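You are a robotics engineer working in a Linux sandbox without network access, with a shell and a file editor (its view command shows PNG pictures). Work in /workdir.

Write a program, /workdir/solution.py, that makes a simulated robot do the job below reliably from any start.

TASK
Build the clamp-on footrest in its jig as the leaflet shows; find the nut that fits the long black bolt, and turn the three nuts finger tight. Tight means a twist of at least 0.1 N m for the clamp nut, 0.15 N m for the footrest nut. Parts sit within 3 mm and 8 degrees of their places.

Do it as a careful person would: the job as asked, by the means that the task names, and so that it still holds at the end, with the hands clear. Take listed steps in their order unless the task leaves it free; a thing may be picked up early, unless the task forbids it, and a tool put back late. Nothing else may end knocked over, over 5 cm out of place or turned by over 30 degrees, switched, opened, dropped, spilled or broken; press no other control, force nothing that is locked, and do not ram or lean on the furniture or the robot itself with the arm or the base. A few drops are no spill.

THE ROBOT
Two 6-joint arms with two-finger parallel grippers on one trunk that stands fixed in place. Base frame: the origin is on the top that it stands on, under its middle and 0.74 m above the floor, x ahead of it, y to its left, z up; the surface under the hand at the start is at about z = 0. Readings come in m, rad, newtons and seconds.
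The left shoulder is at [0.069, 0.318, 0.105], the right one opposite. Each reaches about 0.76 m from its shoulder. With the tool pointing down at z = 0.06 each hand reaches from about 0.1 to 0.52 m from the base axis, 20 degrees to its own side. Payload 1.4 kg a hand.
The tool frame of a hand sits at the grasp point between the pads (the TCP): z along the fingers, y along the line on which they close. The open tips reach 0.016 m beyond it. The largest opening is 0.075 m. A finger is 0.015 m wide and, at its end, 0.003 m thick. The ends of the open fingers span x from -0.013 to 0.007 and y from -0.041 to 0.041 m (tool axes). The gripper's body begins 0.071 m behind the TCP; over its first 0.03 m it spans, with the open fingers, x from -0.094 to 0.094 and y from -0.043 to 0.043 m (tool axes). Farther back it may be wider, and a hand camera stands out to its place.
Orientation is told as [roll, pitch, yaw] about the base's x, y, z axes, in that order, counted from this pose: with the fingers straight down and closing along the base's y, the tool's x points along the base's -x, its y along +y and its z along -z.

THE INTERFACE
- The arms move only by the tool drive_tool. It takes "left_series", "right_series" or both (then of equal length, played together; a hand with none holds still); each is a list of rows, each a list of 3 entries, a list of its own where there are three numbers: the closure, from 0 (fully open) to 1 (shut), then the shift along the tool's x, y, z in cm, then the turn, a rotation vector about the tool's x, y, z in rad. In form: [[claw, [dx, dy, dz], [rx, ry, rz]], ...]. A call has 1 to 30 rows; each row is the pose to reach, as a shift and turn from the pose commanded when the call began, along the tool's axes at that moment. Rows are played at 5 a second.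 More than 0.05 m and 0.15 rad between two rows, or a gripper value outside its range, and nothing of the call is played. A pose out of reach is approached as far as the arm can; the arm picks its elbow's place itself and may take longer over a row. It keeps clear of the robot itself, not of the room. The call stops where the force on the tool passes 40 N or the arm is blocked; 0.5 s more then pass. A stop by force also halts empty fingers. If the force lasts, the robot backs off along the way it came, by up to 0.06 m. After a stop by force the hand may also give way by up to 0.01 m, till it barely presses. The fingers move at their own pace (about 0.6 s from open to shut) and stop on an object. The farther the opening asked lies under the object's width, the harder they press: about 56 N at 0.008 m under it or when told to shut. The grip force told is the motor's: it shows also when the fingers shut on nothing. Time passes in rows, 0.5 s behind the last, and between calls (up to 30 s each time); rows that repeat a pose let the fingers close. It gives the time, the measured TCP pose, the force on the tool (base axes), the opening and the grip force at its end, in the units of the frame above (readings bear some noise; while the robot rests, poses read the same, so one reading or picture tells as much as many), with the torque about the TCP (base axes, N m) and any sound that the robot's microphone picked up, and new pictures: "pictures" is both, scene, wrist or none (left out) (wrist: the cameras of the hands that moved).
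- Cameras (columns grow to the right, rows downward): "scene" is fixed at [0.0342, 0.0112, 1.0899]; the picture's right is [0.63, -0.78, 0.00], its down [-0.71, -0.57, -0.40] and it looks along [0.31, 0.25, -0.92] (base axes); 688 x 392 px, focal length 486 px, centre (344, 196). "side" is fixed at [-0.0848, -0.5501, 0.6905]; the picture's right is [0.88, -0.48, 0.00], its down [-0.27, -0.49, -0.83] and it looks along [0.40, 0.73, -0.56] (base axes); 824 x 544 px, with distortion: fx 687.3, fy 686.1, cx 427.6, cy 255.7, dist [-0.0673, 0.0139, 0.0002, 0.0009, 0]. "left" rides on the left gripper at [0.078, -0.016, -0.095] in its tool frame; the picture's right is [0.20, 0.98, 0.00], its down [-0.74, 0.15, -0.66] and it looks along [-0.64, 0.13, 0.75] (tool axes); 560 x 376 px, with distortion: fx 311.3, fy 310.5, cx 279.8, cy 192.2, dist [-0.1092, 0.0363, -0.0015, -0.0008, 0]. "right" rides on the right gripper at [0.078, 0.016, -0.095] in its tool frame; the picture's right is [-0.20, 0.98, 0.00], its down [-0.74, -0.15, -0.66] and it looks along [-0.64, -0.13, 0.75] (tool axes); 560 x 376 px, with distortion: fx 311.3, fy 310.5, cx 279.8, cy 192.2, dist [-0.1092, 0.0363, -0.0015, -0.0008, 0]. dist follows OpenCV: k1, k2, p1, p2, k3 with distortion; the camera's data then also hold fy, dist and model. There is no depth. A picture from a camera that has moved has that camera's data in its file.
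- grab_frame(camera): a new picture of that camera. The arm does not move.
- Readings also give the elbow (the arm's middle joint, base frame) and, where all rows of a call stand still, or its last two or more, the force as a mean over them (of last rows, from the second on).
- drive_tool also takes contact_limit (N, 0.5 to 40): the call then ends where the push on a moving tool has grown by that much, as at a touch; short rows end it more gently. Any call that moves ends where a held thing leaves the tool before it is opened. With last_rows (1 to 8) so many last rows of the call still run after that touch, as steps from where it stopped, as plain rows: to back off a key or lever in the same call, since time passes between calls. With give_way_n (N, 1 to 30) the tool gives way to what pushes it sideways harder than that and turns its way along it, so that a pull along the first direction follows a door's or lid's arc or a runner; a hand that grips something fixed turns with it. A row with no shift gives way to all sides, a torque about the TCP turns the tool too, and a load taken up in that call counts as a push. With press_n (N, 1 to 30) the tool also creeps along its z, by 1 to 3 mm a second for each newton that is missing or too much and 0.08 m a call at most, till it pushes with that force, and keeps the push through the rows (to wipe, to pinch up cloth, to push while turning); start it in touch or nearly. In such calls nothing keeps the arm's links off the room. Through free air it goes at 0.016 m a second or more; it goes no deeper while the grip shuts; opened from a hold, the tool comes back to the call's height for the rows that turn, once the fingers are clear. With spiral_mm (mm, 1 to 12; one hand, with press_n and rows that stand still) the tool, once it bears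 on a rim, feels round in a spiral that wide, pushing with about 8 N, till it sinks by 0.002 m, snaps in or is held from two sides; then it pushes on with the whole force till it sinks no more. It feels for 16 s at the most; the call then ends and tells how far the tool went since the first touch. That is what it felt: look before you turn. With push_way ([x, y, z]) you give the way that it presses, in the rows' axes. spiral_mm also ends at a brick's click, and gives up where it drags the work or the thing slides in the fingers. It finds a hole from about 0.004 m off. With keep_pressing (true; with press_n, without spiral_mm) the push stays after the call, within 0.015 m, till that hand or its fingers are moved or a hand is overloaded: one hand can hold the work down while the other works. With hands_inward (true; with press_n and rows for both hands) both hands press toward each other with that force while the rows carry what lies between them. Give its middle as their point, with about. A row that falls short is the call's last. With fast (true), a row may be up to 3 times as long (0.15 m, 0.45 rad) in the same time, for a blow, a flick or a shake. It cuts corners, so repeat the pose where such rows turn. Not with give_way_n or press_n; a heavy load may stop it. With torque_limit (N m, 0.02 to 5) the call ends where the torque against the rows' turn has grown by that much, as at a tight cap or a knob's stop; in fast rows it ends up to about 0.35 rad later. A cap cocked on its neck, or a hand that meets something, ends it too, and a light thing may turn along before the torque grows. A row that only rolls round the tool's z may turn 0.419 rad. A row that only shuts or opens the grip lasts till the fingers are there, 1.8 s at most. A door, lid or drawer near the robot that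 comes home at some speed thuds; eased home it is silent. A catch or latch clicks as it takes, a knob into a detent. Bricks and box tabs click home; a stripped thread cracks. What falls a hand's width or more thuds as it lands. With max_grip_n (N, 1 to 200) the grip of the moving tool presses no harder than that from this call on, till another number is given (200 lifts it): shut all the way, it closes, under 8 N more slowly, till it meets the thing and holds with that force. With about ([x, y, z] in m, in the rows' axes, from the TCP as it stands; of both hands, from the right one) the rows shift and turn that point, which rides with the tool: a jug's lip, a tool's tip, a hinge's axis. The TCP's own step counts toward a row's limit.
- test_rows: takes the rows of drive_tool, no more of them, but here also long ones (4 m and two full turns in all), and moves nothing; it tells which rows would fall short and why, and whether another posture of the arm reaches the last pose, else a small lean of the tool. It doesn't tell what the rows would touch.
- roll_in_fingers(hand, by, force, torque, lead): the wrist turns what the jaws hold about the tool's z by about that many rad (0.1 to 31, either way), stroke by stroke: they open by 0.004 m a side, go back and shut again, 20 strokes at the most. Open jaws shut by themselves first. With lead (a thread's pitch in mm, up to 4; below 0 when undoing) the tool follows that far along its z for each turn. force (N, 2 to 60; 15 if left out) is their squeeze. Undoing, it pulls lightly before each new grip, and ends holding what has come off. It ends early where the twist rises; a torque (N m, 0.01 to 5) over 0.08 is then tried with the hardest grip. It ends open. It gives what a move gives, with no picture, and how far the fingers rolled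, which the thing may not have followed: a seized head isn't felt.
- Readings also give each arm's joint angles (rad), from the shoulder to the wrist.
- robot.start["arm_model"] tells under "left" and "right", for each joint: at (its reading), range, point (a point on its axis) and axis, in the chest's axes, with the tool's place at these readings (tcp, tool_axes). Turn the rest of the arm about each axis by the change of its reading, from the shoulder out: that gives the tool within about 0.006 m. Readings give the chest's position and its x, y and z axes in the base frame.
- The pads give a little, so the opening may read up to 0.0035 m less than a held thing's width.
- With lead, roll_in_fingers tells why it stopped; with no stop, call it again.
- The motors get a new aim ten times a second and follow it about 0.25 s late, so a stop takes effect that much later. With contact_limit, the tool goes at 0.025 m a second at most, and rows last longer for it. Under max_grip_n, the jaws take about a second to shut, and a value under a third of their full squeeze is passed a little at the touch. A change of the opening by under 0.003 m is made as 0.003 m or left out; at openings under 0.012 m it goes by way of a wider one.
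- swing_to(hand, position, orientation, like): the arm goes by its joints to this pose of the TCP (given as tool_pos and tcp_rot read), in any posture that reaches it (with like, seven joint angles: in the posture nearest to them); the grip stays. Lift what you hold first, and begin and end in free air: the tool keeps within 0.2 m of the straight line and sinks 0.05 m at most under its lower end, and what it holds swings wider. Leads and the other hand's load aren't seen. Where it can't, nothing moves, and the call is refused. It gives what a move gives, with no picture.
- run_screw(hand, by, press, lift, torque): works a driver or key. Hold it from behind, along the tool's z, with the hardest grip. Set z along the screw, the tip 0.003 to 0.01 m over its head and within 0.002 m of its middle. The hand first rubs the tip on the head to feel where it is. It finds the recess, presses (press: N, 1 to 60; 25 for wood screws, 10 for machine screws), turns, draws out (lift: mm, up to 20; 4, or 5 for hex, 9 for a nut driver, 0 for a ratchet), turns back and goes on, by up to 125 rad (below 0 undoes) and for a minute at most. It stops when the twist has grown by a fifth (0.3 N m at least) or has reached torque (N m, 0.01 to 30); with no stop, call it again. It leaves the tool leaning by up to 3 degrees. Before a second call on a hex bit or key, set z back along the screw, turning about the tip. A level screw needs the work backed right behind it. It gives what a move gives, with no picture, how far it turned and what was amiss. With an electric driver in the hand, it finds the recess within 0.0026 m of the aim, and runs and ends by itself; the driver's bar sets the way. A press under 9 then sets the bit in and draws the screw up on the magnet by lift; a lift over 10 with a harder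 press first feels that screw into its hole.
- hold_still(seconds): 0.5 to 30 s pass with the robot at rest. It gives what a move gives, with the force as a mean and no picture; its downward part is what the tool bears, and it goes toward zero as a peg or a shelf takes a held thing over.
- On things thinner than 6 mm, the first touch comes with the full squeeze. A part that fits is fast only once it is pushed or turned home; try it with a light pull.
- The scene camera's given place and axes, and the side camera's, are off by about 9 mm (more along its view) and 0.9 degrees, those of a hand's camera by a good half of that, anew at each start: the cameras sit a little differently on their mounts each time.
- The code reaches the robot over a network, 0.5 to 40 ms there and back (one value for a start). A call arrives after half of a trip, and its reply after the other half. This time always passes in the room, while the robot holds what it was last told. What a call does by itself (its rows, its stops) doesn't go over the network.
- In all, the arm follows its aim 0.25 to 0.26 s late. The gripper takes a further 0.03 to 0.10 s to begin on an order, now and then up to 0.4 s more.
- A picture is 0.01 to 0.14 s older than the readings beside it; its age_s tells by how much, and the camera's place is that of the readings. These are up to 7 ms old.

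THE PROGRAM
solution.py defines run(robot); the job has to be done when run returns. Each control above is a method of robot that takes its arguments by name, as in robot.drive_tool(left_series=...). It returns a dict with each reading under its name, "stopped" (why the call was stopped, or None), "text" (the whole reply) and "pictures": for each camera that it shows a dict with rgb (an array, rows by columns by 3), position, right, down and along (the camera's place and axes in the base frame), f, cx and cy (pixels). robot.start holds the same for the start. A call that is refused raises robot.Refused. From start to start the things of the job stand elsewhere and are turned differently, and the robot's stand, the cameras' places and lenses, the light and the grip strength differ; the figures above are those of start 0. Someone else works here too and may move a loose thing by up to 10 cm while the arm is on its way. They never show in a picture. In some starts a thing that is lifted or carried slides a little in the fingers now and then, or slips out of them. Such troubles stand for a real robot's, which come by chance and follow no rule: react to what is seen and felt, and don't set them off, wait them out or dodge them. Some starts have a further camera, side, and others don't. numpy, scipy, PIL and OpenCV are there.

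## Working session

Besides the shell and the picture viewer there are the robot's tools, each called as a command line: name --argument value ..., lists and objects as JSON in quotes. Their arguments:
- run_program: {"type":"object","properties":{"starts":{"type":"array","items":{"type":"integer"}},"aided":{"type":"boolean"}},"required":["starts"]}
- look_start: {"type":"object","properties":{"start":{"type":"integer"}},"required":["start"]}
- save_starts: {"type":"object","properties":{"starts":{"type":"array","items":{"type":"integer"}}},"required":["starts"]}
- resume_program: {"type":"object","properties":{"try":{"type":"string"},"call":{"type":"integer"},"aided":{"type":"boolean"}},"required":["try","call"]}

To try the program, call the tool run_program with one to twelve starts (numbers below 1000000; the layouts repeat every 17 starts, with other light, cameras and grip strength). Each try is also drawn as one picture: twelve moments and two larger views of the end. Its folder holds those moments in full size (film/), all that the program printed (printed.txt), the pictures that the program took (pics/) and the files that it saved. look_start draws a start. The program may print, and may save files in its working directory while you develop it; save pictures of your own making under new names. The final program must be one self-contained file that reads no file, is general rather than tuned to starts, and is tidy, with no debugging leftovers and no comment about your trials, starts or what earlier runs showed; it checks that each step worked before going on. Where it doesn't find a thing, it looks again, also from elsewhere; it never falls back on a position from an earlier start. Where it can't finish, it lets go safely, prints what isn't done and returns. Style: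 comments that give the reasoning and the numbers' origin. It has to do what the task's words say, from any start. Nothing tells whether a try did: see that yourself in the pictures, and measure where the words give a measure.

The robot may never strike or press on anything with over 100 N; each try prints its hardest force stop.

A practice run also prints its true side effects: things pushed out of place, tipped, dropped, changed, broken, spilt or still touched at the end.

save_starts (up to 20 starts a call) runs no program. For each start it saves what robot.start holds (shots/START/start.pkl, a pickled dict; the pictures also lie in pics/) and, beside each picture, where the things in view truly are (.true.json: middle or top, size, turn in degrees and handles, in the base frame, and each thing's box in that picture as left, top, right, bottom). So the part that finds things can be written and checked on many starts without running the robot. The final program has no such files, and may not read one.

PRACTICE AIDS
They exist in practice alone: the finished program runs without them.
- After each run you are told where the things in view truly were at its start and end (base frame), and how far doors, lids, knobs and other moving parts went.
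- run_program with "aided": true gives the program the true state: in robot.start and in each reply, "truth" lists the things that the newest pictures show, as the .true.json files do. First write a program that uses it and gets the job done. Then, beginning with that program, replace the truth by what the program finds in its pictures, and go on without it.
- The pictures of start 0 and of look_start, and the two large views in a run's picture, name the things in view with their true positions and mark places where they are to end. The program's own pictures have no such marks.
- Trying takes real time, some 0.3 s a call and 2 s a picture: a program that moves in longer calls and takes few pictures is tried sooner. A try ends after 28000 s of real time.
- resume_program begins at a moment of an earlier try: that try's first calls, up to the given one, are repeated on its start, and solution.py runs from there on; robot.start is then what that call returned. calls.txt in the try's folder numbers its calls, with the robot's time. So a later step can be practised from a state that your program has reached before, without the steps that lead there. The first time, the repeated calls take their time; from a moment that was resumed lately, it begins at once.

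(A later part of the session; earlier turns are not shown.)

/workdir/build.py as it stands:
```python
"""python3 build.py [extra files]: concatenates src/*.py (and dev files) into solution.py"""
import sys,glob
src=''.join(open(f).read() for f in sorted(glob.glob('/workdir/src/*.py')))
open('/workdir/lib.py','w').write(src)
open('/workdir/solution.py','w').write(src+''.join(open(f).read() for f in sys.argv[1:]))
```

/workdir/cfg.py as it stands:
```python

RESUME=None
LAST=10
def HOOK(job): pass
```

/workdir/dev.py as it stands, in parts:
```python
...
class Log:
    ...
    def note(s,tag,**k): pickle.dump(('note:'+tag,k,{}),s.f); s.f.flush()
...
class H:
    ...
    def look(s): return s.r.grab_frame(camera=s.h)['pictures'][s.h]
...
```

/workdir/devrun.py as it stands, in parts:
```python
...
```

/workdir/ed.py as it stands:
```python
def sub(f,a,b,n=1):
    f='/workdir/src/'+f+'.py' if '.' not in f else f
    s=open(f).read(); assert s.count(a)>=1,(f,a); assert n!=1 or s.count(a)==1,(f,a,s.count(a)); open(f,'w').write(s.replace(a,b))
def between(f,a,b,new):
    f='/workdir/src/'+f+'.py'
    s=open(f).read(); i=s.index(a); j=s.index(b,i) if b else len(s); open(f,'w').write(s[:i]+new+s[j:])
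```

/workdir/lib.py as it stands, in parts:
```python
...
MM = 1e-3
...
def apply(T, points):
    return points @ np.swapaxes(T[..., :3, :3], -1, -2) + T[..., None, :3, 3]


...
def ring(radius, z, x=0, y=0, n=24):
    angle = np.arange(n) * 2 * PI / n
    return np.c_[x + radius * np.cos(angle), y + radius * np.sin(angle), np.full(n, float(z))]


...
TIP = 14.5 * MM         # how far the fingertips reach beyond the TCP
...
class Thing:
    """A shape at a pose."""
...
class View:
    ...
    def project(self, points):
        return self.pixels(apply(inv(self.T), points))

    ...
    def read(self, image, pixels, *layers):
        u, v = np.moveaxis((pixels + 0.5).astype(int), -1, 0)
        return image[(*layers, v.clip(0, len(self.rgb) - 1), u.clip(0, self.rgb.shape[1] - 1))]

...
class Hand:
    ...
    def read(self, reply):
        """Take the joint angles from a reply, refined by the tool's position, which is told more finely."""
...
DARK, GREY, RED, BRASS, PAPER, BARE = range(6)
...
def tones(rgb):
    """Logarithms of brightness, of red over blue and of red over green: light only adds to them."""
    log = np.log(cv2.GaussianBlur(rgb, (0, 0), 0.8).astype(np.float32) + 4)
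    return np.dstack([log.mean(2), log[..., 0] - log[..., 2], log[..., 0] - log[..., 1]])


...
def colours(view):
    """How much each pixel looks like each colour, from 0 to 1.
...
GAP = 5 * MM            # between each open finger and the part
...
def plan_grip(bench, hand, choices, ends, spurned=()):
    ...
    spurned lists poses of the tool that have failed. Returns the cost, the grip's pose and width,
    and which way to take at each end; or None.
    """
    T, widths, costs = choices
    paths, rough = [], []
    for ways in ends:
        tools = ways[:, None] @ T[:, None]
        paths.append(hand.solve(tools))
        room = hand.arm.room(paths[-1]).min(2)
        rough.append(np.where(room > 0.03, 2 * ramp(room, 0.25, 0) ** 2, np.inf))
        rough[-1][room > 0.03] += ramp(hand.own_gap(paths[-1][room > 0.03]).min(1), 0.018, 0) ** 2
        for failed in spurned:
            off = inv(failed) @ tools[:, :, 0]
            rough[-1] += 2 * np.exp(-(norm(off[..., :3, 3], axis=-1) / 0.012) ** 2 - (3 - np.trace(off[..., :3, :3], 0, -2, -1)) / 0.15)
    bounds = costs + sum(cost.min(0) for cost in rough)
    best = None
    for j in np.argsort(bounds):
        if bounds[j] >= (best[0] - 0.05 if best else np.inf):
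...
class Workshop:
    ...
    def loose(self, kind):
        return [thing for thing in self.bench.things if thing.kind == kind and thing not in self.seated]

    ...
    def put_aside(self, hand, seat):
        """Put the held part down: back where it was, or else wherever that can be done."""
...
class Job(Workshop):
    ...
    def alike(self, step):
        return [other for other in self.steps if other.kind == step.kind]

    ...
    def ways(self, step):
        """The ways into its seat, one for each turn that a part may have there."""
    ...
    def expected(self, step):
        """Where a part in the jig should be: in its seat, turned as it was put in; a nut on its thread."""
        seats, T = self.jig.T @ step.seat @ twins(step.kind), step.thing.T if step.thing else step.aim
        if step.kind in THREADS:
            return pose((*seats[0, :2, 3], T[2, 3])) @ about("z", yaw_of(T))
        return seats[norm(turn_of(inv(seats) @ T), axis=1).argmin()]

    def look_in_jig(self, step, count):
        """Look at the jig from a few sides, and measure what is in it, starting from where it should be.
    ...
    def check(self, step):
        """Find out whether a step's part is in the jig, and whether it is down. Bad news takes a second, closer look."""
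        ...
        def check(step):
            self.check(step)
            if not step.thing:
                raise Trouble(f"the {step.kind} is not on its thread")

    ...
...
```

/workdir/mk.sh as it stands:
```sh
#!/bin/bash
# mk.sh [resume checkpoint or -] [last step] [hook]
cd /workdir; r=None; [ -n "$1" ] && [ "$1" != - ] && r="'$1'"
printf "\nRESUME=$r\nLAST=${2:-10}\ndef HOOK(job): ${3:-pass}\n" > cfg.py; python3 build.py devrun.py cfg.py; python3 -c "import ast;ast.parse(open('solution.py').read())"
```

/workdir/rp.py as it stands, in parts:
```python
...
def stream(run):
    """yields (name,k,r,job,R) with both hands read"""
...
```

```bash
                self.check(other)

    def free_hands(self, seat):
        if not self.helper.held and self.bench.lowest(self.helper, self.helper.q[None])[0] > 0.08:
            self.park(self.helper)
        for hand in self.hands:
            if hand.held:
                hand.grip(0, SQUEEZE.get(hand.held.kind, 200))
                if hand.width < hand.held_width - 3 * MM:
                    self.last_seen[hand.held.kind] = hand.tool[:3, 3]
                    note("TROUBLE dropped at", mm(hand.tool[:3, 3]))
                    self.let_go(hand, hand.held_width + 2 * GAP, 0.02)
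            if hand.held:
                hand.rise(0.11 if norm((hand.tool - self.jig.T)[:2, 3]) < 0.1 else 0.02)
                self.put_aside(hand, self.jig.T @ seat)
            elif self.bench.clearance(hand, hand.q, floor=0.06)[0] < 0.008:
                self.let_go(hand, hand.width + 2 * GAP * (hand.opening == 0))
        self.park(self.helper)

    def attempt(self, action, recover):
        """Do something, and try again after trouble."""
        for tries in range(TRIES):
            try:
                if tries:
                    recover()
                return action()
            except Trouble as trouble:
                print("Trouble:", trouble)
        raise Trouble(f"given up after {TRIES} tries")

    def set_up(self):
        for action in (self.look_over_table, self.calibrate_helper):
            self.attempt(action, lambda: [hand.rise(0.02) for hand in self.hands])

    def do(self, step):
        self.attempt(lambda: self.advance(step), lambda: self.recover(step))

    def withdraw(self):
        """End with the hands empty and clear of the work."""
        try:
            self.attempt(lambda: (self.free_hands(self.steps[0].seat), self.park(self.hand)),
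                         lambda: [hand.rise(0.02) for hand in self.hands])
        except Trouble:
            for hand in self.hands:
                if hand.held:
                    print(f"The {hand.side} hand keeps hold of the {hand.held.kind}: it cannot be put down safely.")


def run(robot):
    job = Job(robot)
    try:
        job.set_up()
        for step in job.steps:
            job.do(step)
    except Trouble as trouble:
        print("Stopped:", trouble)
    finally:
        job.withdraw()
        left = [step.kind for step in job.steps if not step.done]
        print("Not done: " + ", ".join(left) if left else "The footrest is built, and its three nuts are tight.")
''')
sub(J,'TRIES = 3','TRIES = 5')
E
python3 p3.py; cat > devrun.py <<'E'


import sys,time,pickle,os,traceback,builtins; sys.path.insert(0,'/workdir')
import dev
LOG=[]
def note(*a,**k):
    builtins.print(*a,**k,file=LOG[0],flush=True)
    if a and str(a[0]).startswith(('TROUBLE','seek','bring')): builtins.print(str(a[0]),*a[1:])
def print(*a):
    builtins.print(*a,file=LOG[0],flush=True); builtins.print(' '.join(map(str,a))[:150])
def mm(v): return str(np.round(np.asarray(v)*1000,1).tolist()).replace(' ','')
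def run(robot):
    LOG[:]=[open('notes.txt','w')]
    robot=dev.Log(robot); np.set_printoptions(suppress=True,linewidth=200)
    try:
        if robot.start['time']>1:
            ck=dev.which(robot.start,RESUME); print('resumed',ck); job=dev.restore(ck,robot,globals()); first=int(ck.split('/s')[1]); dev.upgrade(job,first)
        else:
            job=Job(robot); job.set_up(); first=0; note('checkpoint 0 call',dev.save(job,robot,'s0'))
        HOOK(job)
        for i in range(first,LAST):
            job.do(job.steps[i]); note('checkpoint',i+1,'call',dev.save(job,robot,'s%d'%(i+1)))
        print('DONE')
    except Trouble as t: print('FAILED',[s.kind for s in job.steps if not s.done][0],t)
    except Exception: builtins.print(traceback.format_exc()[-700:])
    job.withdraw()
E
cat >> dev.py <<'E'
def upgrade(job,first):
    if not hasattr(job,'failed'):
        job.failed=[]; job.last_seen={}; job.lying=None
        for i,s in enumerate(job.steps): s.aim=s.thing.T if s.thing else None; s.stuck=False; s.done=i<first
E
./mk.sh; python3 -m pyflakes solution.py 2>/dev/null | head; cat lib.py; cat > t22.py <<'E'
from rp import *; mm=lib.mm; import time
lib.Hand.allowed=lambda s,q: s.own_gap(q).min()>0.002
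lib.note=print
run='runs/022_start46'; V=[]
for n,k,r,job,R in stream(run):
    if n=='grab_frame' and k['camera']=='left' and r['_n']>311:
        V.append(job.hand.look())
        if len(V)==3: break
R=Rob(); job=dev.restore('022_start46/s4',R,vars(lib)); dev.upgrade(job,4); B=job.bench; h=job.hand
t=job.loose('bracket')[0]; t.T,t.rest=pickle.load(open('v/br.pkl','rb')); t0=time.time()
b=find_block(t,PI/2,V,[job.jig]); print(b.score,mm((inv(job.jig.T)@b.T)[:3,3]),time.time()-t0); B.things.append(b)
job.take=lambda *a: print('take',a[3],a[4]); job.put_aside=lambda *a:0
print(job.bring(h,t,job.jig.T@job.steps[4].seat),time.time()-t0)
E
python3 t22.py
```

```text
"""Builds the clamp-on footrest in its jig.

The arm's readings are several degrees off, and the parts fit within half a millimetre. So the
program first calibrates the arm and its camera on the jig, and from then on measures everything
by fitting models of the parts to the edges in the hand camera's pictures: the part on the table
before each grasp, and the held part together with its seat before each insertion.

Poses are 4 x 4 matrices in the base frame, in metres. Shapes are given in millimetres.
"""
import copy
import functools
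import itertools

import cv2
import numpy as np
from scipy import ndimage
from scipy.spatial import ConvexHull
from scipy.spatial.transform import Rotation

MM = 1e-3
PI = np.pi
norm = np.linalg.norm
inv = np.linalg.inv


class Trouble(Exception):
    """A step did not work out; it may be tried again."""


class Stopped(Trouble):
    """The robot refused a move, or ended it early."""


# ---------------------------------------------------------------------------------- geometry

def pose(shift=(0, 0, 0), turn=(0, 0, 0)):
    """The pose with this origin and rotation vector; either may be a stack."""
    shift, turn = np.broadcast_arrays(np.asarray(shift, float), np.asarray(turn, float))
    T = np.zeros(shift.shape[:-1] + (4, 4))
    T[..., :3, :3] = Rotation.from_rotvec(turn.reshape(-1, 3).copy()).as_matrix().reshape(T.shape[:-2] + (3, 3))
    T[..., :3, 3] = shift
    T[..., 3, 3] = 1
    return T


def about(axis, angle):
    return pose(turn=np.multiply.outer(angle, np.eye(3)["xyz".index(axis)]))


def up(height):
    return pose(np.multiply.outer(height, [0, 0, 1.0]))


def turn_of(T):
    return Rotation.from_matrix(T[..., :3, :3]).as_rotvec()


def yaw_of(T):
    return np.arctan2(T[..., 1, 0], T[..., 0, 0])


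def tilt_of(T):
    return np.arccos(np.clip(T[..., 2, 2], -1, 1))


def apply(T, points):
    return points @ np.swapaxes(T[..., :3, :3], -1, -2) + T[..., None, :3, 3]


def moved(T, x):
    """T shifted by x[:3] and turned about its own origin by x[3:], both along its own axes."""
    return T @ pose(x[..., :3], x[..., 3:6])


def unit(vectors):
    return vectors / (norm(vectors, axis=-1, keepdims=True) + 1e-12)


def wrap(angle, period=2 * PI):
    return (angle + period / 2) % period - period / 2


def grid(*axes):
    return np.stack(np.meshgrid(*axes, indexing="ij"), -1).reshape(-1, len(axes)).astype(float)


# The tool pointing straight down, closing along the base's y: the interface's zero orientation.
DOWN = about("y", PI)


# ---------------------------------------------------------------------------------- shapes

def ring(radius, z, x=0, y=0, n=24):
    angle = np.arange(n) * 2 * PI / n
    return np.c_[x + radius * np.cos(angle), y + radius * np.sin(angle), np.full(n, float(z))]


def cylinder(radius, z0, z1, x=0, y=0, n=24):
    return np.vstack([ring(radius, z0, x, y, n), ring(radius, z1, x, y, n)])


def box(x0, x1, y0, y1, z0, z1):
    return grid((x0, x1), (y0, y1), (z0, z1))


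class Shape:
    """Convex solids with points along their edges.

    Of smooth solids only the outline shows. Holes are loops on faces that look up, grooves are
    loops round the z axis, and lines show from the +x side.
    """

    def __init__(self, solids, holes=(), smooth=(), grooves=(), lines=(), step=1.2):
        self.solids = [points * MM for points in list(solids) + list(smooth)]
        self.corners = np.vstack(self.solids)
        self.planes, edges = [], []
        for k, points in enumerate(self.solids):
            hull = ConvexHull(points)
            self.planes.append(np.unique(hull.equations.round(6), axis=0))
            faces = hull.equations[:, :3]
            for f, (corners, neighbours) in enumerate(zip(hull.simplices, hull.neighbors)):
                for j, g in enumerate(neighbours):
                    cos = faces[f] @ faces[g]
                    if g > f and cos < 0.9999 and (k < len(solids) or cos > 0.8):
                        edges.append([*points[np.delete(corners, j)], faces[f], faces[g]])
        for loop in holes:
            edges += [[a * MM, b * MM, (0, 0, 1), (0, 0, 1)] for a, b in zip(loop, np.roll(loop, 1, 0))]
        for loop in grooves:
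            outward = loop * (1, 1, 0) / norm(loop[:, :2], axis=1)[:, None]
            edges += [[a * MM, b * MM, n, n] for a, b, n in zip(loop, np.roll(loop, 1, 0), outward)]
        for line in lines:
            edges += [[a * MM, b * MM, (1, 0, 0), (1, 0, 0)] for a, b in zip(line, line[1:])]
        a, b, left, right = np.transpose(edges, (1, 0, 2))
        length = norm(b - a, axis=1)
        count = np.maximum(1, np.round(length / (step * MM))).astype(int)
        e = np.repeat(np.arange(len(a)), count)
        along = np.concatenate([(np.arange(n) + 0.5) / n for n in count])
        self.points = a[e] + (b - a)[e] * along[:, None]
        self.tangents = ((b - a) / length[:, None])[e]
        self.faces = np.stack([left[e], right[e]])
        cos = (left * right).sum(1)[e]
        self.sharp = (cos < 0.8) | (cos > 0.99999)
        self.balls = [self.ball(points) for points in self.solids]
        self.centre, self.radius = self.ball(self.corners)

    @staticmethod
    def ball(points):
        centre = (points.max(0) + points.min(0)) / 2
        return centre, norm(points - centre, axis=1).max()

    def hides(self, eye, points, grow):
        """Which points lie behind the solids, grown by so much, as seen from the eye."""
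        length = norm(points - eye, axis=1)
        rays = (points - eye) / length[:, None]
        hidden = np.zeros(len(points), bool)
        for planes, (centre, radius) in zip(self.planes, self.balls):
            off = centre - eye
            k = np.flatnonzero((off @ off - (rays @ off) ** 2 < (radius + abs(grow)) ** 2) & ~hidden)
            slope = rays[k] @ planes[:, :3].T + 1e-12
            cut = (grow - planes[:, :3] @ eye - planes[:, 3]) / slope
            enter, leave = np.where(slope < 0, cut, 0).max(1), np.where(slope > 0, cut, 9).min(1)
            hidden[k] = (enter < leave) & (enter < length[k])
        return hidden

    def seen(self, eye):
        """The edge points that show from the eye: sharp edges that face it, and the outline."""
        rays = eye - self.points
        a, b = (self.faces * rays).sum(2) / norm(rays, axis=1)
        k = np.flatnonzero(np.where(self.sharp, np.maximum(a, b) > 0.05, a * b < 0))
        return k[~self.hides(eye, self.points[k], -0.15 * MM)]

    def distance(self, points, within):
        """How far the points are from the solids (at least; negative inside), up to 'within'."""
        out = np.full(len(points), float(within))
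        near = np.flatnonzero(((points - self.centre) ** 2).sum(1) < (self.radius + within) ** 2)
        for planes, (centre, radius) in zip(self.planes, self.balls):
            k = near[((points[near] - centre) ** 2).sum(1) < (radius + within) ** 2]
            out[k] = np.minimum(out[k], (points[k] @ planes[:, :3].T + planes[:, 3]).max(1))
        return out


# The sizes below were measured on the parts with the calibrated hand camera. Each part has its
# origin in the middle of its underside and its length along x; the tube's is in its middle.
LEG = 19                # half the distance between the U-bolt's legs
U_Y, POST_Y = 27.5, -44.5       # where the U-bolt and the long bolt stand in the jig
BRACKET_HOLES = ((4.5, -45.5), (4.5, -7.5), (7.4, 45.5))


def jig_shape():
    solids = [box(-63.7, 63.7, -72.15, 72.15, 0, 11.8), cylinder(17.9, 11.8, 46.5, y=POST_Y, n=32),
              cylinder(18, 46.5, 54, y=POST_Y, n=6)]
    for s in (-1, 1):
        solids += [box(s * 58.4, s * 60.9, U_Y - 20, U_Y + 20, 11.8, 34),                 # a cradle's end
                   box(-8.9, 8.9, U_Y + s * 25.4, U_Y + s * 29, 11.8, 36)]                # a fork's back
        for t in (-1, 1):
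            solids += [box(s * 46.1, s * 58.4, U_Y + t * 14.5, U_Y + t * 20, 11.8, 33.2),  # their sides
                       box(s * 4.3, s * 8.9, U_Y + t * 15.5, U_Y + t * 25.4, 11.8, 33.1),
                       cylinder(4.3, 11.8, 15.1, s * 56, t * 64.5, 6)]                     # a screw
    return Shape(solids, [ring(12.86, 54, y=POST_Y, n=6)], step=2.5)


def u_bolt_shape():
    rings = [apply(about("y", a), ring(4, 0, x=LEG, n=16)) + (0, 0, 23) for a in np.linspace(0, PI, 11)]
    return Shape([cylinder(4, 60, 61, s * LEG, n=16) for s in (-1, 1)],
                 smooth=[cylinder(4, 23, 60, s * LEG, n=16) for s in (-1, 1)]
                 + [np.vstack(pair) for pair in zip(rings, rings[1:])])


def rubber_shape(width=34, grooves=()):
    """It squashes to the width between the fingers."""
    squash = (1, width / 34, 1)
    return Shape([np.vstack([cylinder(16.9, 1.5, 70.5, n=32), cylinder(14.2, 0, 72, n=32)]) * squash],
                 [ring(6.8, 72) * squash], grooves=[ring(16.9, z, n=32) * squash for z in grooves])


def nut_shape(flange, corner, hole, height):
    return Shape([cylinder(flange, 0, 1.8), cylinder(corner, 1.8, height, n=6)], [ring(hole, height)], step=0.8)


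def finger_shape():
    """The finger on the tool's +y side, with its inner face at y = 0: (z, back edge, thickness)."""
    cuts = [(14.5, -6, 2.7), (3, -14.8, 4.7), (-17, -33, 9.5), (-37, -51, 17.5), (-55, -80, 25), (-68, -94, 25)]
    layers = [box(back, 6.3, 0, thick, z, z)[::2] for z, back, thick in cuts]
    return Shape([np.vstack(pair) for pair in zip(layers, layers[1:])])


def open_fingers_outline():
    """The open fingers' outline as their camera sees it: each one's outer front and inner back edge."""
    front = [(6.2, 22.4, -48.2), (6.3, 15.9, -32.7), (6.4, 8.5, -15.5), (6, 7, -9.4), (6.4, 4.5, 3.2), (6, 3, 13.1)]
    back = [(5, 0, 14.5), (-6.1, -0.1, 13.5), (-8.8, -0.2, 10.1), (-18.2, -0.1, 0), (-28.9, 0.7, -11.9),
            (-40.8, 1.5, -25), (-51.3, 2.2, -36.7)]
    lines = [np.add(line, (0, 37.5, 0)) * (1, s, 1) for line in (front, back) for s in (-1, 1)]
    return Shape([box(-94, -84, -10, 10, -90, -71)], lines=lines, step=2)


JIG = jig_shape()
FINGER = finger_shape()
OPEN_FINGERS = open_fingers_outline()
TIP = 14.5 * MM         # how far the fingertips reach beyond the TCP
SHAPES = {
    "bolt": Shape([cylinder(11, 0, 7.5, n=6), cylinder(6, 7.5, 105)]),
    "U-bolt": u_bolt_shape(),
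    "tube": Shape([cylinder(r, -half, half, n=32)[:, [2, 0, 1]] for r, half in ((14, 52), (13.9, 55))]),
    "saddle": Shape([box(-29.1, 29.1, -11.1, 11.1, 0, 14)], [ring(4.35, 14, s * LEG) for s in (-1, 1)]),
    "bracket": Shape([np.vstack([cylinder(15, 0, 6, s * 45.5) for s in (-1, 1)])],
                     [ring(r, 6, x) for r, x in BRACKET_HOLES]),
    "rubber": rubber_shape(),
    "washer": Shape([cylinder(16, 0, 3, n=32)], [ring(7.5, 3)]),
    "clamp nut": nut_shape(8.9, 7.45, 4.3, 11),
    "footrest nut": nut_shape(13, 11, 7, 14),           # M12, as the long bolt is
    "oversize nut": nut_shape(15, 12.8, 8.4, 15),
    "undersize nut": nut_shape(11.5, 9.5, 6.2, 13),
    "rest": Shape([box(-39, 39, -21.2, 21.2, 0, 2.8)] + [box(s * 39, s * 44.5, -21.2, 21.2, 0, 10) for s in (-1, 1)]),
    "puck": Shape([cylinder(10, 0, 10)]),               # the wooden blocks under the bracket and the washer
    # A3 card that leans back at 63 degrees; its origin is in the middle of its front edge.
    "leaflet": Shape([np.array([(x, y, z) for x, z in ((0, 0), (135, 265), (193, 0)) for y in (-210, 210)], float)], step=6),
}


class Thing:
    """A shape at a pose."""

    def __init__(self, kind, T, shape=None):
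        self.kind, self.T, self.shape = kind, T, shape or SHAPES[kind]
        self.score = 0          # how well it fits the pictures
        self.rests = None       # of a loose thing: the ways in which it may be lying
        self.rest = np.eye(4)   # and the one in which it does
        self.sure = False       # whether it has been seen from near

    @property
    def centre(self):
        return apply(self.T, self.shape.centre[None])[0]

    @property
    def place(self):
        """The level pose on the table under its middle."""
        return pose(self.centre * (1, 1, 0)) @ about("z", yaw_of(self.T @ inv(self.rest)))


# ---------------------------------------------------------------------------------- kinematics

JOINTS = [0, 1, 3, 4, 5, 6]     # the readings list seven angles, of which the third is a dummy


class Arm:
    """The arm as its readings describe it: a waist, three parallel joints, wrist tilt and roll."""

    def __init__(self, start, side):
        model = start["arm_model"][side]
        self.limits = np.array(model["range"])[JOINTS]
        points = np.array(model["point"])[JOINTS] + start["chest position"]
        axes = np.array(model["axis"])[JOINTS]
        tool = pose(np.add(model["tcp"], start["chest position"]))
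        tool[:3, :3] = np.transpose(model["tool_axes"])
        # Turned back to all angles zero, the arm stands square to the base's axes.
        self.set_joints(points, axes / norm(axes, axis=1)[:, None])
        back = self.links(-np.array(model["at"])[JOINTS])
        self.points = np.array([apply(T, p[None])[0] for T, p in zip(back, points)])
        self.points[:, 1] = self.points[0, 1]
        self.points[4:] = self.points[3, 0], self.points[0, 1], self.points[4, 2]
        self.axes = np.round([T[:3, :3] @ a for T, a in zip(back, axes)])
        self.set_joints(self.points, self.axes)
        self.tool = back[5] @ tool
        self.tool[:3, :3] = np.round(self.tool[:3, :3])
        self.base = self.points[0, :2]

    def set_joints(self, points, axes):
        self.twists = np.zeros((6, 4, 4))
        self.twists[:, :3, :3] = np.cross(np.eye(3), axes[:, None])
        self.twists[:, :3, 3] = np.cross(points, axes)

    def links(self, q):
        """How each link has moved from where it is at all angles zero."""
        q = np.asarray(q)[..., None, None]
        T = np.eye(4) + np.sin(q) * self.twists + (1 - np.cos(q)) * (self.twists @ self.twists)
        for i in range(1, 6):
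            T[..., i, :, :] = T[..., i - 1, :, :] @ T[..., i, :, :]
        return T

    def forward(self, q):
        return self.links(q)[..., 5, :, :] @ self.tool

    def inverse(self, T):
        """Joint angles with the elbow up, in closed form; NaN beyond the arm's length."""
        motion = T @ inv(self.tool)
        wrist = apply(motion, self.points[4:5])[..., 0, :]
        out = wrist[..., :2] - self.base
        waist = np.arctan2(out[..., 1], out[..., 0])
        M = about("z", -waist) @ motion
        sign = self.axes[4, 0]
        pitch = np.arctan2(sign * M[..., 0, 1], sign * M[..., 2, 1]) % (2 * PI)
        tilt = np.arccos(np.clip(M[..., 1, 1], -1, 1))
        roll = np.arctan2(sign * M[..., 1, 0], -sign * M[..., 1, 2])
        # In the arm's plane a vector is z + ix, so that a turn about y is a factor exp(i angle).
        shoulder, elbow, fore, hand = self.points[1:5, 2] + 1j * (self.points[1:5, 0] - self.base[0])
        reach = wrist[..., 2] + 1j * norm(out, axis=-1) - (hand - fore) * np.exp(1j * pitch) - shoulder
< truncated lines 337-2196 >
...ck = self.hand, min(3 * MM, depth - 1.3 * MM)
        hole = inv(meant) @ (*(onto.T if onto else meant)[:2, 3], meant[2, 3], 1)

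        def tool_for(gap):
            return self.tool_for(pose(aside) @ self.lined_up(seat, height + gap, onto))

        def miss(gap):
            return ((tool_for(gap) - hand.tool) @ hand.held.T @ hole)[:3]

        self.sight(onto)
        for aside, twist in zip(POKES, TWISTS * (hand.held.kind == "bolt")):
            seat = meant @ about("z", twist)
            # The joints stick and slip, so that a millimetre is about as near as they get.
            for gap, within in np.array([(9, 2.5), (3, 0.7), (3, 0.9), (3, 1.1), (3, 1.4)]) * MM:
                if norm(miss(gap) * (1, 1, 0.3 * (gap < 5 * MM))) > within:
                    hand.settle(tool_for(gap), 0.6 * within, (hand.held.T @ hole)[:3], 3)
                    self.sight(onto)
                    note("  miss", mm(miss(gap)))
            through = self.lower(tool_for(-depth), slack, (0, 1))
            self.sight(onto, touching=True)
            note("  in", through, mm(aside), mm(miss(-depth)))
            if through and -miss(-depth)[2] < slack + 1 * MM:
                return seat
            hand.rise(miss(6 * MM)[2] + 2 * MM)
        raise Trouble(f"the {hand.held.kind} does not go in")

    def lower(self, T, within, radii):
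        """Lower the tool to T and press lightly; where the part catches, work it round in circles of these radii (mm).

        The arm gives by about 1.5 mm a newton, so the way is gone in pieces, to press with 10 N at most.
        """
        hand, start = self.hand, self.hand.tool
        off = inv(start) @ T
        pieces = int(norm(off[:3, 3]) / 0.014) + 1
        for k in range(1, pieces + 1):
            goal = moved(start, np.r_[off[:3, 3], turn_of(off)] * k / pieces)
            slack = within if k == pieces else 4 * MM
            hand.glide(up(-1.5 * MM * (k == pieces)) @ goal, 2 * MM, free=False)
            for radius in radii:
                if hand.tool[2, 3] < goal[2, 3] + slack:
                    break
                note("  caught", mm((hand.tool - goal)[:3, 3]), radius, hand.reply["left_force"])
                press = max(hand.tool[2, 3] - 5 * MM, goal[2, 3] - 3 * MM) - goal[2, 3]
                a = np.linspace(0, 4 * PI, 21)[:-1]
                r = radius * MM * np.sin(a / 4) ** 0.5
                circles = pose(np.c_[r * np.cos(a), r * np.sin(a), np.full(len(a), press)])
                hand.follow(hand.solve(circles @ goal)[::1 if radius else 8], free=False)
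                hand.glide(up(-1.5 * MM * (k == pieces)) @ goal, 2 * MM, free=False)
            if hand.tool[2, 3] > goal[2, 3] + slack:
                return False
        return True

    def expected(self, step):
        """Where a part in the jig should be: in its seat, turned as it was put in; a nut on its thread."""
        seats, T = self.jig.T @ step.seat @ twins(step.kind), step.thing.T if step.thing else step.aim
        if step.kind in THREADS:
            return pose((*seats[0, :2, 3], T[2, 3])) @ about("z", yaw_of(T))
        return seats[norm(turn_of(inv(seats) @ T), axis=1).argmin()]

    def look_in_jig(self, step, count):
        """Look at the jig from a few sides, and measure what is in it, starting from where it should be.

        Returns the step's part, with its score.
        """
        thing, views = step.thing, self.close_views(self.hand, step.thing.centre, count)
        if not views:
            raise Trouble(f"the {step.kind} cannot be looked at")
        for other in self.steps:
            if other.thing:
                other.thing.T = self.expected(other)
        earlier = [other for other in self.seated if other is not thing]
        doubt = [1 * MM] * 3 + [0.015, 0.015, 0.03]
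        _, cameras = measure(views, earlier, [doubt] * len(earlier), [self.jig], (6, 4, 3, 2))
        for view, T in zip(views, cameras):
            view.T = T
        heights = np.arange(step.seat[2, 3] - 3 * MM, step.stops[0][0] * MM + 2 * MM, 1 * MM) - thing.T[2, 3]
        turns = about("z", np.arange(-2, 3) * PI / 15) if LOOKS[step.kind][1] == PI / 3 else [np.eye(4)]
        thing.T, _ = scan(thing, views, square(3 * MM, 1 * MM, heights), turns, [self.jig, *earlier])
        poses, cameras = measure(views, self.seated, [doubt] * len(self.seated), [self.jig], (3, 3, 2, 2))
        for item, T in zip([*self.seated, *views], [*poses, *cameras]):
            item.T = T
        thing.score = scan(thing, views, square(0.5 * MM, 0.5 * MM), others=[self.jig, *earlier])[1]
        self.robot.note("check", cameras=cameras, things=[(t.kind, t.T) for t in [self.jig, *self.seated]], kind=thing.kind)
        note(" seated %s %.2f" % (step.kind, thing.score), mm((inv(self.jig.T @ step.seat) @ thing.T)[:3, 3]), "tilt %.2f" % tilt_of(thing.T))

    def check(self, step):
        """Find out whether a step's part is in the jig, and whether it is down. Bad news takes a second, closer look."""
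        self.park(self.helper)
        if not step.thing:
            step.thing = Thing(step.kind, self.expected(step))
            self.bench.things.append(step.thing)
            self.seated.append(step.thing)
        thing, first = step.thing, step.thing.T
        for count in (3, 5):
            thing.T = first
            self.look_in_jig(step, count)
            high = thing.T[2, 3] - step.seat[2, 3] > 2.5 * MM or tilt_of(thing.T) > 0.07
            step.stuck = high and step.kind not in THREADS
            if thing.score > LEAST_SCORE and not step.stuck:
                return
        if thing.score < LEAST_SCORE:
            self.bench.things.remove(thing)
            self.seated.remove(thing)
            step.thing = None

    def start_nut(self, step):
        """Give the held nut its first turn, pressing it lightly onto the thread. Returns its pose."""
        hand = self.hand
        nut = hand.tool @ hand.held.T
        axis = pose(nut[:3, 3]) @ about("z", yaw_of(nut))
        path = hand.solve(up(-2 * MM) @ axis @ about("z", -np.arange(1, 19) * PI / 27) @ inv(hand.held.T))
        free = (hand.arm.room(path) > 0.02) & (self.bench.clearance(hand, path, hand.width + 2 * GAP) > 0)
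        path = path[np.cumprod(free).astype(bool)]
        if len(path):
            hand.follow(path, free=False)
        note(" nut on", mm(inv(self.jig.T) @ inv(hand.error) @ nut[:, 3]), len(path))
        place = (inv(hand.error) @ nut)[:3, 3] - (0, 0, THREADS[step.kind][0] * len(path) / 54)
        return pose(place) @ about("z", yaw_of(inv(hand.error) @ hand.tool @ hand.held.T))

    def strokes(self, step):
        """The grip with which a nut can be turned farthest at a time, its width, and the turns from and to."""
        hand, nut = self.hand, step.thing
        yaws, lowest = np.arange(0, 2 * PI, PI / 36), (self.jig.T @ step.seat)[2, 3]
        poses = up([min(lowest - nut.T[2, 3], 0), 0, 0.014])[:, None] @ pose(nut.T[:3, 3]) @ about("z", yaws)
        best = -np.inf,
        for grip, width, cost in zip(*grips(step.kind)):
            q = hand.solve(poses @ grip)
            free = (hand.arm.room(q) > 0.06).all(0)
            for level in q:
                free[free] = self.bench.clearance(hand, level[free], width + 2 * GAP, skip=[nut]) > 1 * MM
            runs, count = ndimage.label(np.tile(free, 2))
            for run in range(1, count + 1):
                first, last = np.flatnonzero(runs == run)[[0, -1]] * PI / 36
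                merit = min(last - first, PI + 0.1) - 4 * cost
                if merit > best[0] and last - first > PI / 3 + 0.15:
                    trim = max(last - first - PI - 0.1, 0) / 2
                    best = merit, grip, width, last - trim, first + trim
        if len(best) == 1:
            raise Trouble(f"there is no room to turn the {step.kind}")
        note(" strokes pitch %.1f" % -np.arctan2(-best[1][2, 0], -best[1][2, 2]), np.round(best[3:], 2))
        return best[1:]

    def turn_nut(self, step, most):
        """Turn a nut down by up to so many radians. Returns how far it went, and whether it is tight."""
        hand, nut = self.hand, step.thing
        pitch, _, twist = THREADS[step.kind]
        grip, width, high, low = self.strokes(step)
        opening, turned, tight, error = width + 2 * GAP, 0, False, None

        def tool_for(yaw, rise=0):
            return pose(nut.T[:3, 3] + np.outer(rise, (0, 0, 1))) @ about("z", yaw) @ grip

        while turned < most - 0.05 and not tight:
            start = high - (high - yaw_of(nut.T)) % (PI / 3)        # the fingers meet two flats
            hand.grip(opening)
            if error is None:
                self.bench.travel(hand, hand.solve(tool_for(start, 0.014)[0]))
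                view = hand.look_close()
                _, (camera,) = measure([view], [], [], [self.jig, *self.seated])
                error = view.T @ inv(camera)
                hand.glide(error @ tool_for(start)[0], 3 * MM)
            else:
                now = start - (start - end) % (2 * PI)
                hand.follow(hand.solve(error @ tool_for(np.linspace(now, start, int((start - now) / 0.12) + 2)[1:])))
            hand.settle(error @ tool_for(start)[0], 1.2 * MM, tries=2)
            self.shut(hand, step.kind, width)
            if hand.width < width - 4 * MM:
                raise Trouble(f"the {step.kind} is not on its thread")
            w0 = hand.width
            yaws = np.linspace(start, max(low, start - most + turned), 30)
            yaws = np.linspace(start, yaws[-1], int((start - yaws[-1]) / 0.1) + 2)[1:]
            try:
                hand.follow(hand.solve(error @ tool_for(yaws, (yaws - start) * pitch / (2 * PI) - 0.5 * MM)),
                            free=False, torque_limit=twist)
            except Stopped as stop:
                note(stop)
                tight = True
            end = start - wrap(start - yaw_of(inv(error) @ hand.tool @ inv(grip)) - 2) - 2
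            turned += start - end
            nut.T = pose(nut.T[:3, 3] - (0, 0, (start - end) * pitch / (2 * PI))) @ about("z", end)
            note("  T %.2f z%.1f w%.1f/%.1f m%.2f" % (start - end, nut.T[2, 3] * 1000, w0 * 1000, hand.width * 1000, hand.reply["left_moment"][2]), end="")
        self.let_go(hand, opening, 0.03)
        note("")
        return turned, tight

    def tighten(self, steps):
        """Run nuts down to their seats, and then tighten them by turns, so that the clamp stays level."""
        def above(step):
            return step.thing.T[2, 3] - step.seat[2, 3]

        def check(step):
            self.check(step)
            if not step.thing:
                raise Trouble(f"the {step.kind} is not on its thread")

        for step in steps:
            self.turn_nut(step, 2 * PI * above(step) / THREADS[step.kind][0] - PI)
            check(step)
        settled = 0
        for step in steps * 8:
            turned, tight = self.turn_nut(step, 2 * PI)
            settled = settled + 1 if tight and turned < 0.5 else int(tight)
            if settled >= 2:
                break
            if above(step) < -2 * MM:
                check(step)
        else:
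            raise Trouble(f"the {step.kind} does not get tight")
        for step in steps:
            check(step)
            if above(step) > 2.5 * MM:
                raise Trouble(f"the {step.kind} binds before it is down")

    def advance(self, step):
        """Get a step done from wherever it stands. Like nuts are tightened when the last of them is on."""
        alike = self.alike(step)
        for other in alike[:alike.index(step) + 1]:
            if not other.thing or other.stuck:
                self.install(other)
        self.hand.floor = 0.09          # with the bolt in its place, the rubber is the tallest loose part
        if step is alike[-1]:
            if step.kind in THREADS:
                self.tighten(alike)
            for other in alike:
                other.done = True

    def recover(self, step):
        """Get the hands empty and into free air, and see what has become of the step's part."""
        self.free_hands(step.seat)
        for other in self.alike(step):
            if other.aim is not None and (other.thing or not self.loose(other.kind)):
                self.check(other)

    def free_hands(self, seat):
        if not self.helper.held and self.bench.lowest(self.helper, self.helper.q[None])[0] > 0.08:
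            self.park(self.helper)
        for hand in self.hands:
            if hand.held:
                hand.grip(0, SQUEEZE.get(hand.held.kind, 200))
                if hand.width < hand.held_width - 3 * MM:
                    self.last_seen[hand.held.kind] = hand.tool[:3, 3]
                    note("TROUBLE dropped at", mm(hand.tool[:3, 3]))
                    self.let_go(hand, hand.held_width + 2 * GAP, 0.02)
            if hand.held:
                hand.rise(0.11 if norm((hand.tool - self.jig.T)[:2, 3]) < 0.1 else 0.02)
                self.put_aside(hand, self.jig.T @ seat)
            elif self.bench.clearance(hand, hand.q, floor=0.06)[0] < 0.008:
                self.let_go(hand, hand.width + 2 * GAP * (hand.opening == 0))
        self.park(self.helper)

    def attempt(self, action, recover):
        """Do something, and try again after trouble."""
        for tries in range(TRIES):
            try:
                if tries:
                    recover()
                return action()
            except Trouble as trouble:
                print("Trouble:", trouble)
        raise Trouble(f"given up after {TRIES} tries")

    def set_up(self):
        for action in (self.look_over_table, self.calibrate_helper):
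            self.attempt(action, lambda: [hand.rise(0.02) for hand in self.hands])

    def do(self, step):
        self.attempt(lambda: self.advance(step), lambda: self.recover(step))

    def withdraw(self):
        """End with the hands empty and clear of the work."""
        try:
            self.attempt(lambda: (self.free_hands(self.steps[0].seat), self.park(self.hand)),
                         lambda: [hand.rise(0.02) for hand in self.hands])
        except Trouble:
            for hand in self.hands:
                if hand.held:
                    print(f"The {hand.side} hand keeps hold of the {hand.held.kind}: it cannot be put down safely.")


def run(robot):
    job = Job(robot)
    try:
        job.set_up()
        for step in job.steps:
            job.do(step)
    except Trouble as trouble:
        print("Stopped:", trouble)
    finally:
        job.withdraw()
        left = [step.kind for step in job.steps if not step.done]
        print("Not done: " + ", ".join(left) if left else "The footrest is built, and its three nuts are tight.")
0.4493422733516972 [-120.8,-4.4,0.0] 1.4298436641693115
bring left bracket 0.07 lean 0.00
take [[-1.   -0.   -0.01  0.02]
 [ 0.    0.86 -0.51  0.  ]
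 [ 0.01 -0.51 -0.86  0.01]
 [ 0.    0.    0.    1.  ]] 0.028862222249016804
True 51.29767608642578
```

```bash
cd /workdir; cat > p4.py <<'E'
from ed import *
W,J='j_work','k_job'
sub(J,'''        """Look at the jig from a few sides, and measure what is in it, starting from where it should be.

        Returns the step's part, with its score.
        """''','''        """Look at a step's part from a few sides, and measure all that is in the jig, starting from where it should be."""''')
sub(J,'''            self.seated.remove(thing)
            step.thing = None

''','''            self.seated.remove(thing)
            step.thing = step.aim = None

''')
sub(J,'''        self.free_hands(step.seat)
        for other in self.alike(step):
            if other.aim is not None and (other.thing or not self.loose(other.kind)):
                self.check(other)

    def free_hands(self, seat):
''','''        self.free_hands(step)
        for other in self.alike(step):
            if other.aim is not None:       # what slips out over its seat may well fall into it
                self.check(other)

    def free_hands(self, step):
''')
sub(J,'''                self.put_aside(hand, self.jig.T @ seat)
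''','''                self.put_aside(hand, self.jig.T @ step.seat)
                for other in self.alike(step):
                    other.aim = other.thing and other.aim
''')
sub(J,'self.free_hands(self.steps[0].seat), self.park','self.free_hands(step), self.park')
sub(J,'''        """End with the hands empty and clear of the work."""
''','''        """End with the hands empty and clear of the work."""
        step = next((step for step in self.steps if not step.done), self.steps[-1])
''')
between(J,'''    except Trouble as trouble:
        print("Stopped:"''',None,'''    except Exception as error:      # whatever it is, the hands have to be got clear
        print("Stopped:", error)
    job.withdraw()
    left = [step.kind for step in job.steps if not step.done]
    print("Not done: " + ", ".join(left) if left else "The footrest is built, and its three nuts are tight.")
''')
sub('i_grip','''        room = hand.arm.room(paths[-1]).min(2)
''','''        x, y, z, height = np.moveaxis(tools[:, :, 0, 2], -1, 0)
        tips = height + TIP * z - 5 * MM * abs(x) - (widths / 2 + GAP) * abs(y)
        room = hand.arm.room(paths[-1]).min(2) * (tips > 0)
''')
E
python3 p4.py; ./mk.sh; python3 t22.py | tail -1; cat > t23.py <<'E'
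from rp import *; mm=lib.mm
for run in sorted(glob.glob('runs/022*')):
    V=[]; line=run[-2:]
    for n,k,r,job,R in stream(run):
        if n=='grab_frame' and k['camera']=='left': V=(V+[job.hand.look()])[-3:]
        if n=='note:check' and len(k['things'])<11:
            st=job.steps; m=len(k['things'])-1; job.seated=[]
            for s,(a,T) in zip(st,k['things'][1:]): s.thing=Thing(a,T); job.seated.append(s.thing)
            for s in st[m:]: s.thing=None
            s=st[m]; s.aim=job.ways(s)[0,0]; s.thing=Thing(s.kind,job.expected(s)); job.seated.append(s.thing); job.close_views=lambda *a: V
            job.look_in_jig(s,3); line+=' %s %.2f'%(s.kind[:3],s.thing.score)
    print(line)
E
python3 t23.py; python3 rp.py 022 | cut -c1-150 | grep -v "^mean" | awk 'NR%1==0' | grep "sadd\|bracket\|brack"
```

```text
True 28.937394380569458
41 U-b 0.25 tub 0.11 sad 0.06 bra 0.17 cla 0.21 cla 0.11 rub 0.17 rub 0.00 rub 0.02 rub 0.07 was 0.60 foo 0.26
42 U-b 0.11 tub 0.11 sad -0.01 bra 0.16 cla 0.17 cla 0.15 rub 0.02 rub 0.02 rub 0.17 rub 0.20 was 0.60 foo 0.15
43 U-b 0.06 tub 0.12 sad 0.07
44 U-b 0.03 tub 0.05 sad -0.00 bra 0.15 cla 0.14 cla 0.15 rub 0.10 rub 0.13 rub 0.19 rub 0.17 was 0.59 foo 0.22
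45 U-b 0.02 tub 0.08 sad 0.04 bra 0.16 cla 0.13 cla 0.19 rub 0.02 rub -0.01 rub 0.03 rub 0.11 was 0.55 foo 0.18
46 U-b 0.04 tub 0.11 sad 0.01 bra 0.17
41 saddl -1,0,0/0 0,0,1/-1 0,0,1/-1 0,0,0/0
41 brack -1,0,0/0 -1,0,1/-1 0,0,0/0 0,0,0/0 0,0,0/0 0,0,1/0 0,0,0/0
42 saddl -1,1,0/0 0,1,0/0 0,1,0/0 0,0,0/0
42 brack 0,-1,0/1 0,1,0/0 0,0,0/0 0,1,1/0 0,1,0/0 0,1,0/0
42 brack 0,-1,0/0 0,0,0/0 0,1,0/0 0,1,0/0 0,1,0/0 0,1,0/0 0,1,0/0 0,0,0/0
43 saddl -1,1,0/0 0,0,0/-1 0,1,0/0 -1,1,0/0 0,0,0/-1 0,1,0/0 0,0,0/0
44 saddl 0,2,0/-1 -1,1,0/0 0,1,1/0 -1,1,0/-1 0,1,0/0
44 brack 0,1,0/0 0,0,1/-1 1,1,0/-1 0,1,0/-1 0,1,0/-1 0,1,0/-1 0,1,0/-1 0,1,0/-1 -1,0,0/-1 0,0,0/-1
45 saddl 0,1,1/0 -1,1,0/0 0,0,0/0 -1,0,0/0
45 brack 0,1,0/0 0,1,0/-1 0,0,1/1 -1,0,0/0 -1,0,0/-1 -1,0,1/-1 -1,0,1/0 -2,0,1/0 -2,0,1/-1 0,0,0/0
46 saddl 0,1,0/1 -1,0,0/0 0,1,0/0 0,1,1/0 -1,0,0/0 0,0,0/0
```

```bash
cd /workdir; cat > t24.py <<'E'
from rp import *; mm=lib.mm
for run in sorted(glob.glob('runs/022*')+glob.glob('runs/018*')[:0]):
    V=[]; line=run[-2:]
    for n,k,r,job,R in stream(run):
        if n=='grab_frame' and k['camera']=='left': V=(V+[job.hand.look()])[-3:]
        if n=='note:check' and k['kind'] in('rubber','washer'):
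            face=apply(job.jig.T@job.steps[8].seat,ring(11.5,3)*MM)
            for v,C in zip(V,k['cameras']): v.T=C
            line+=' '+k['kind']+str(np.array([[v.read(colours(v)[...,DARK],v.project(face)).mean(),np.median(v.read(tones(v.rgb)[...,0],v.project(face)))-v.hand.table[0]] for v in V]).T.round(2).tolist())
    print(line)
E
python3 t24.py | sed 's/\([0-9]\.[0-9][0-9]\)[0-9]*/\1/g'
```

```text
41 rubber[[1.0, 0.99, 1.0], [-1.63, -1.84, -0.74]] washer[[0.34, 1.0, 0.0], [-0.18, -0.80, 0.52]]
42 rubber[[0.93, 1.0, 0.79], [-1.21, -0.58, -1.17]] washer[[0.33, 0.40, 0.0], [-0.20, -0.10, 0.54]]
43
44 rubber[[1.0, 1.0, 0.81], [-1.5, -0.58, -1.61]] washer[[0.34, 0.37, 0.63], [-0.17, -0.12, -0.67]]
45 rubber[[1.0, 1.0, 0.82], [-1.25, -0.75, -1.37]] washer[[0.33, 0.33, 0.07], [-0.18, -0.34, 0.58]]
46
```

```bash
cd /workdir; cat > p5.py <<'E'
from ed import *
W,J='j_work','k_job'
sub(J,'step.thing = step.aim = None','step.thing = None')
sub(J,'''        self.robot.note("check", cameras''','''        if step.kind == "washer":       # the bare rubber has much the same edges, but is 0.9 dark against 0.2 to 0.5
            face = apply(thing.T, ring(11.5, 3) * MM)
            thing.score *= np.mean([view.read(colours(view)[..., DARK], view.project(face)) for view in views]) < 0.8
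        self.robot.note("check", cameras''')
E
python3 p5.py; ./mk.sh
```

```text
(no output)
```

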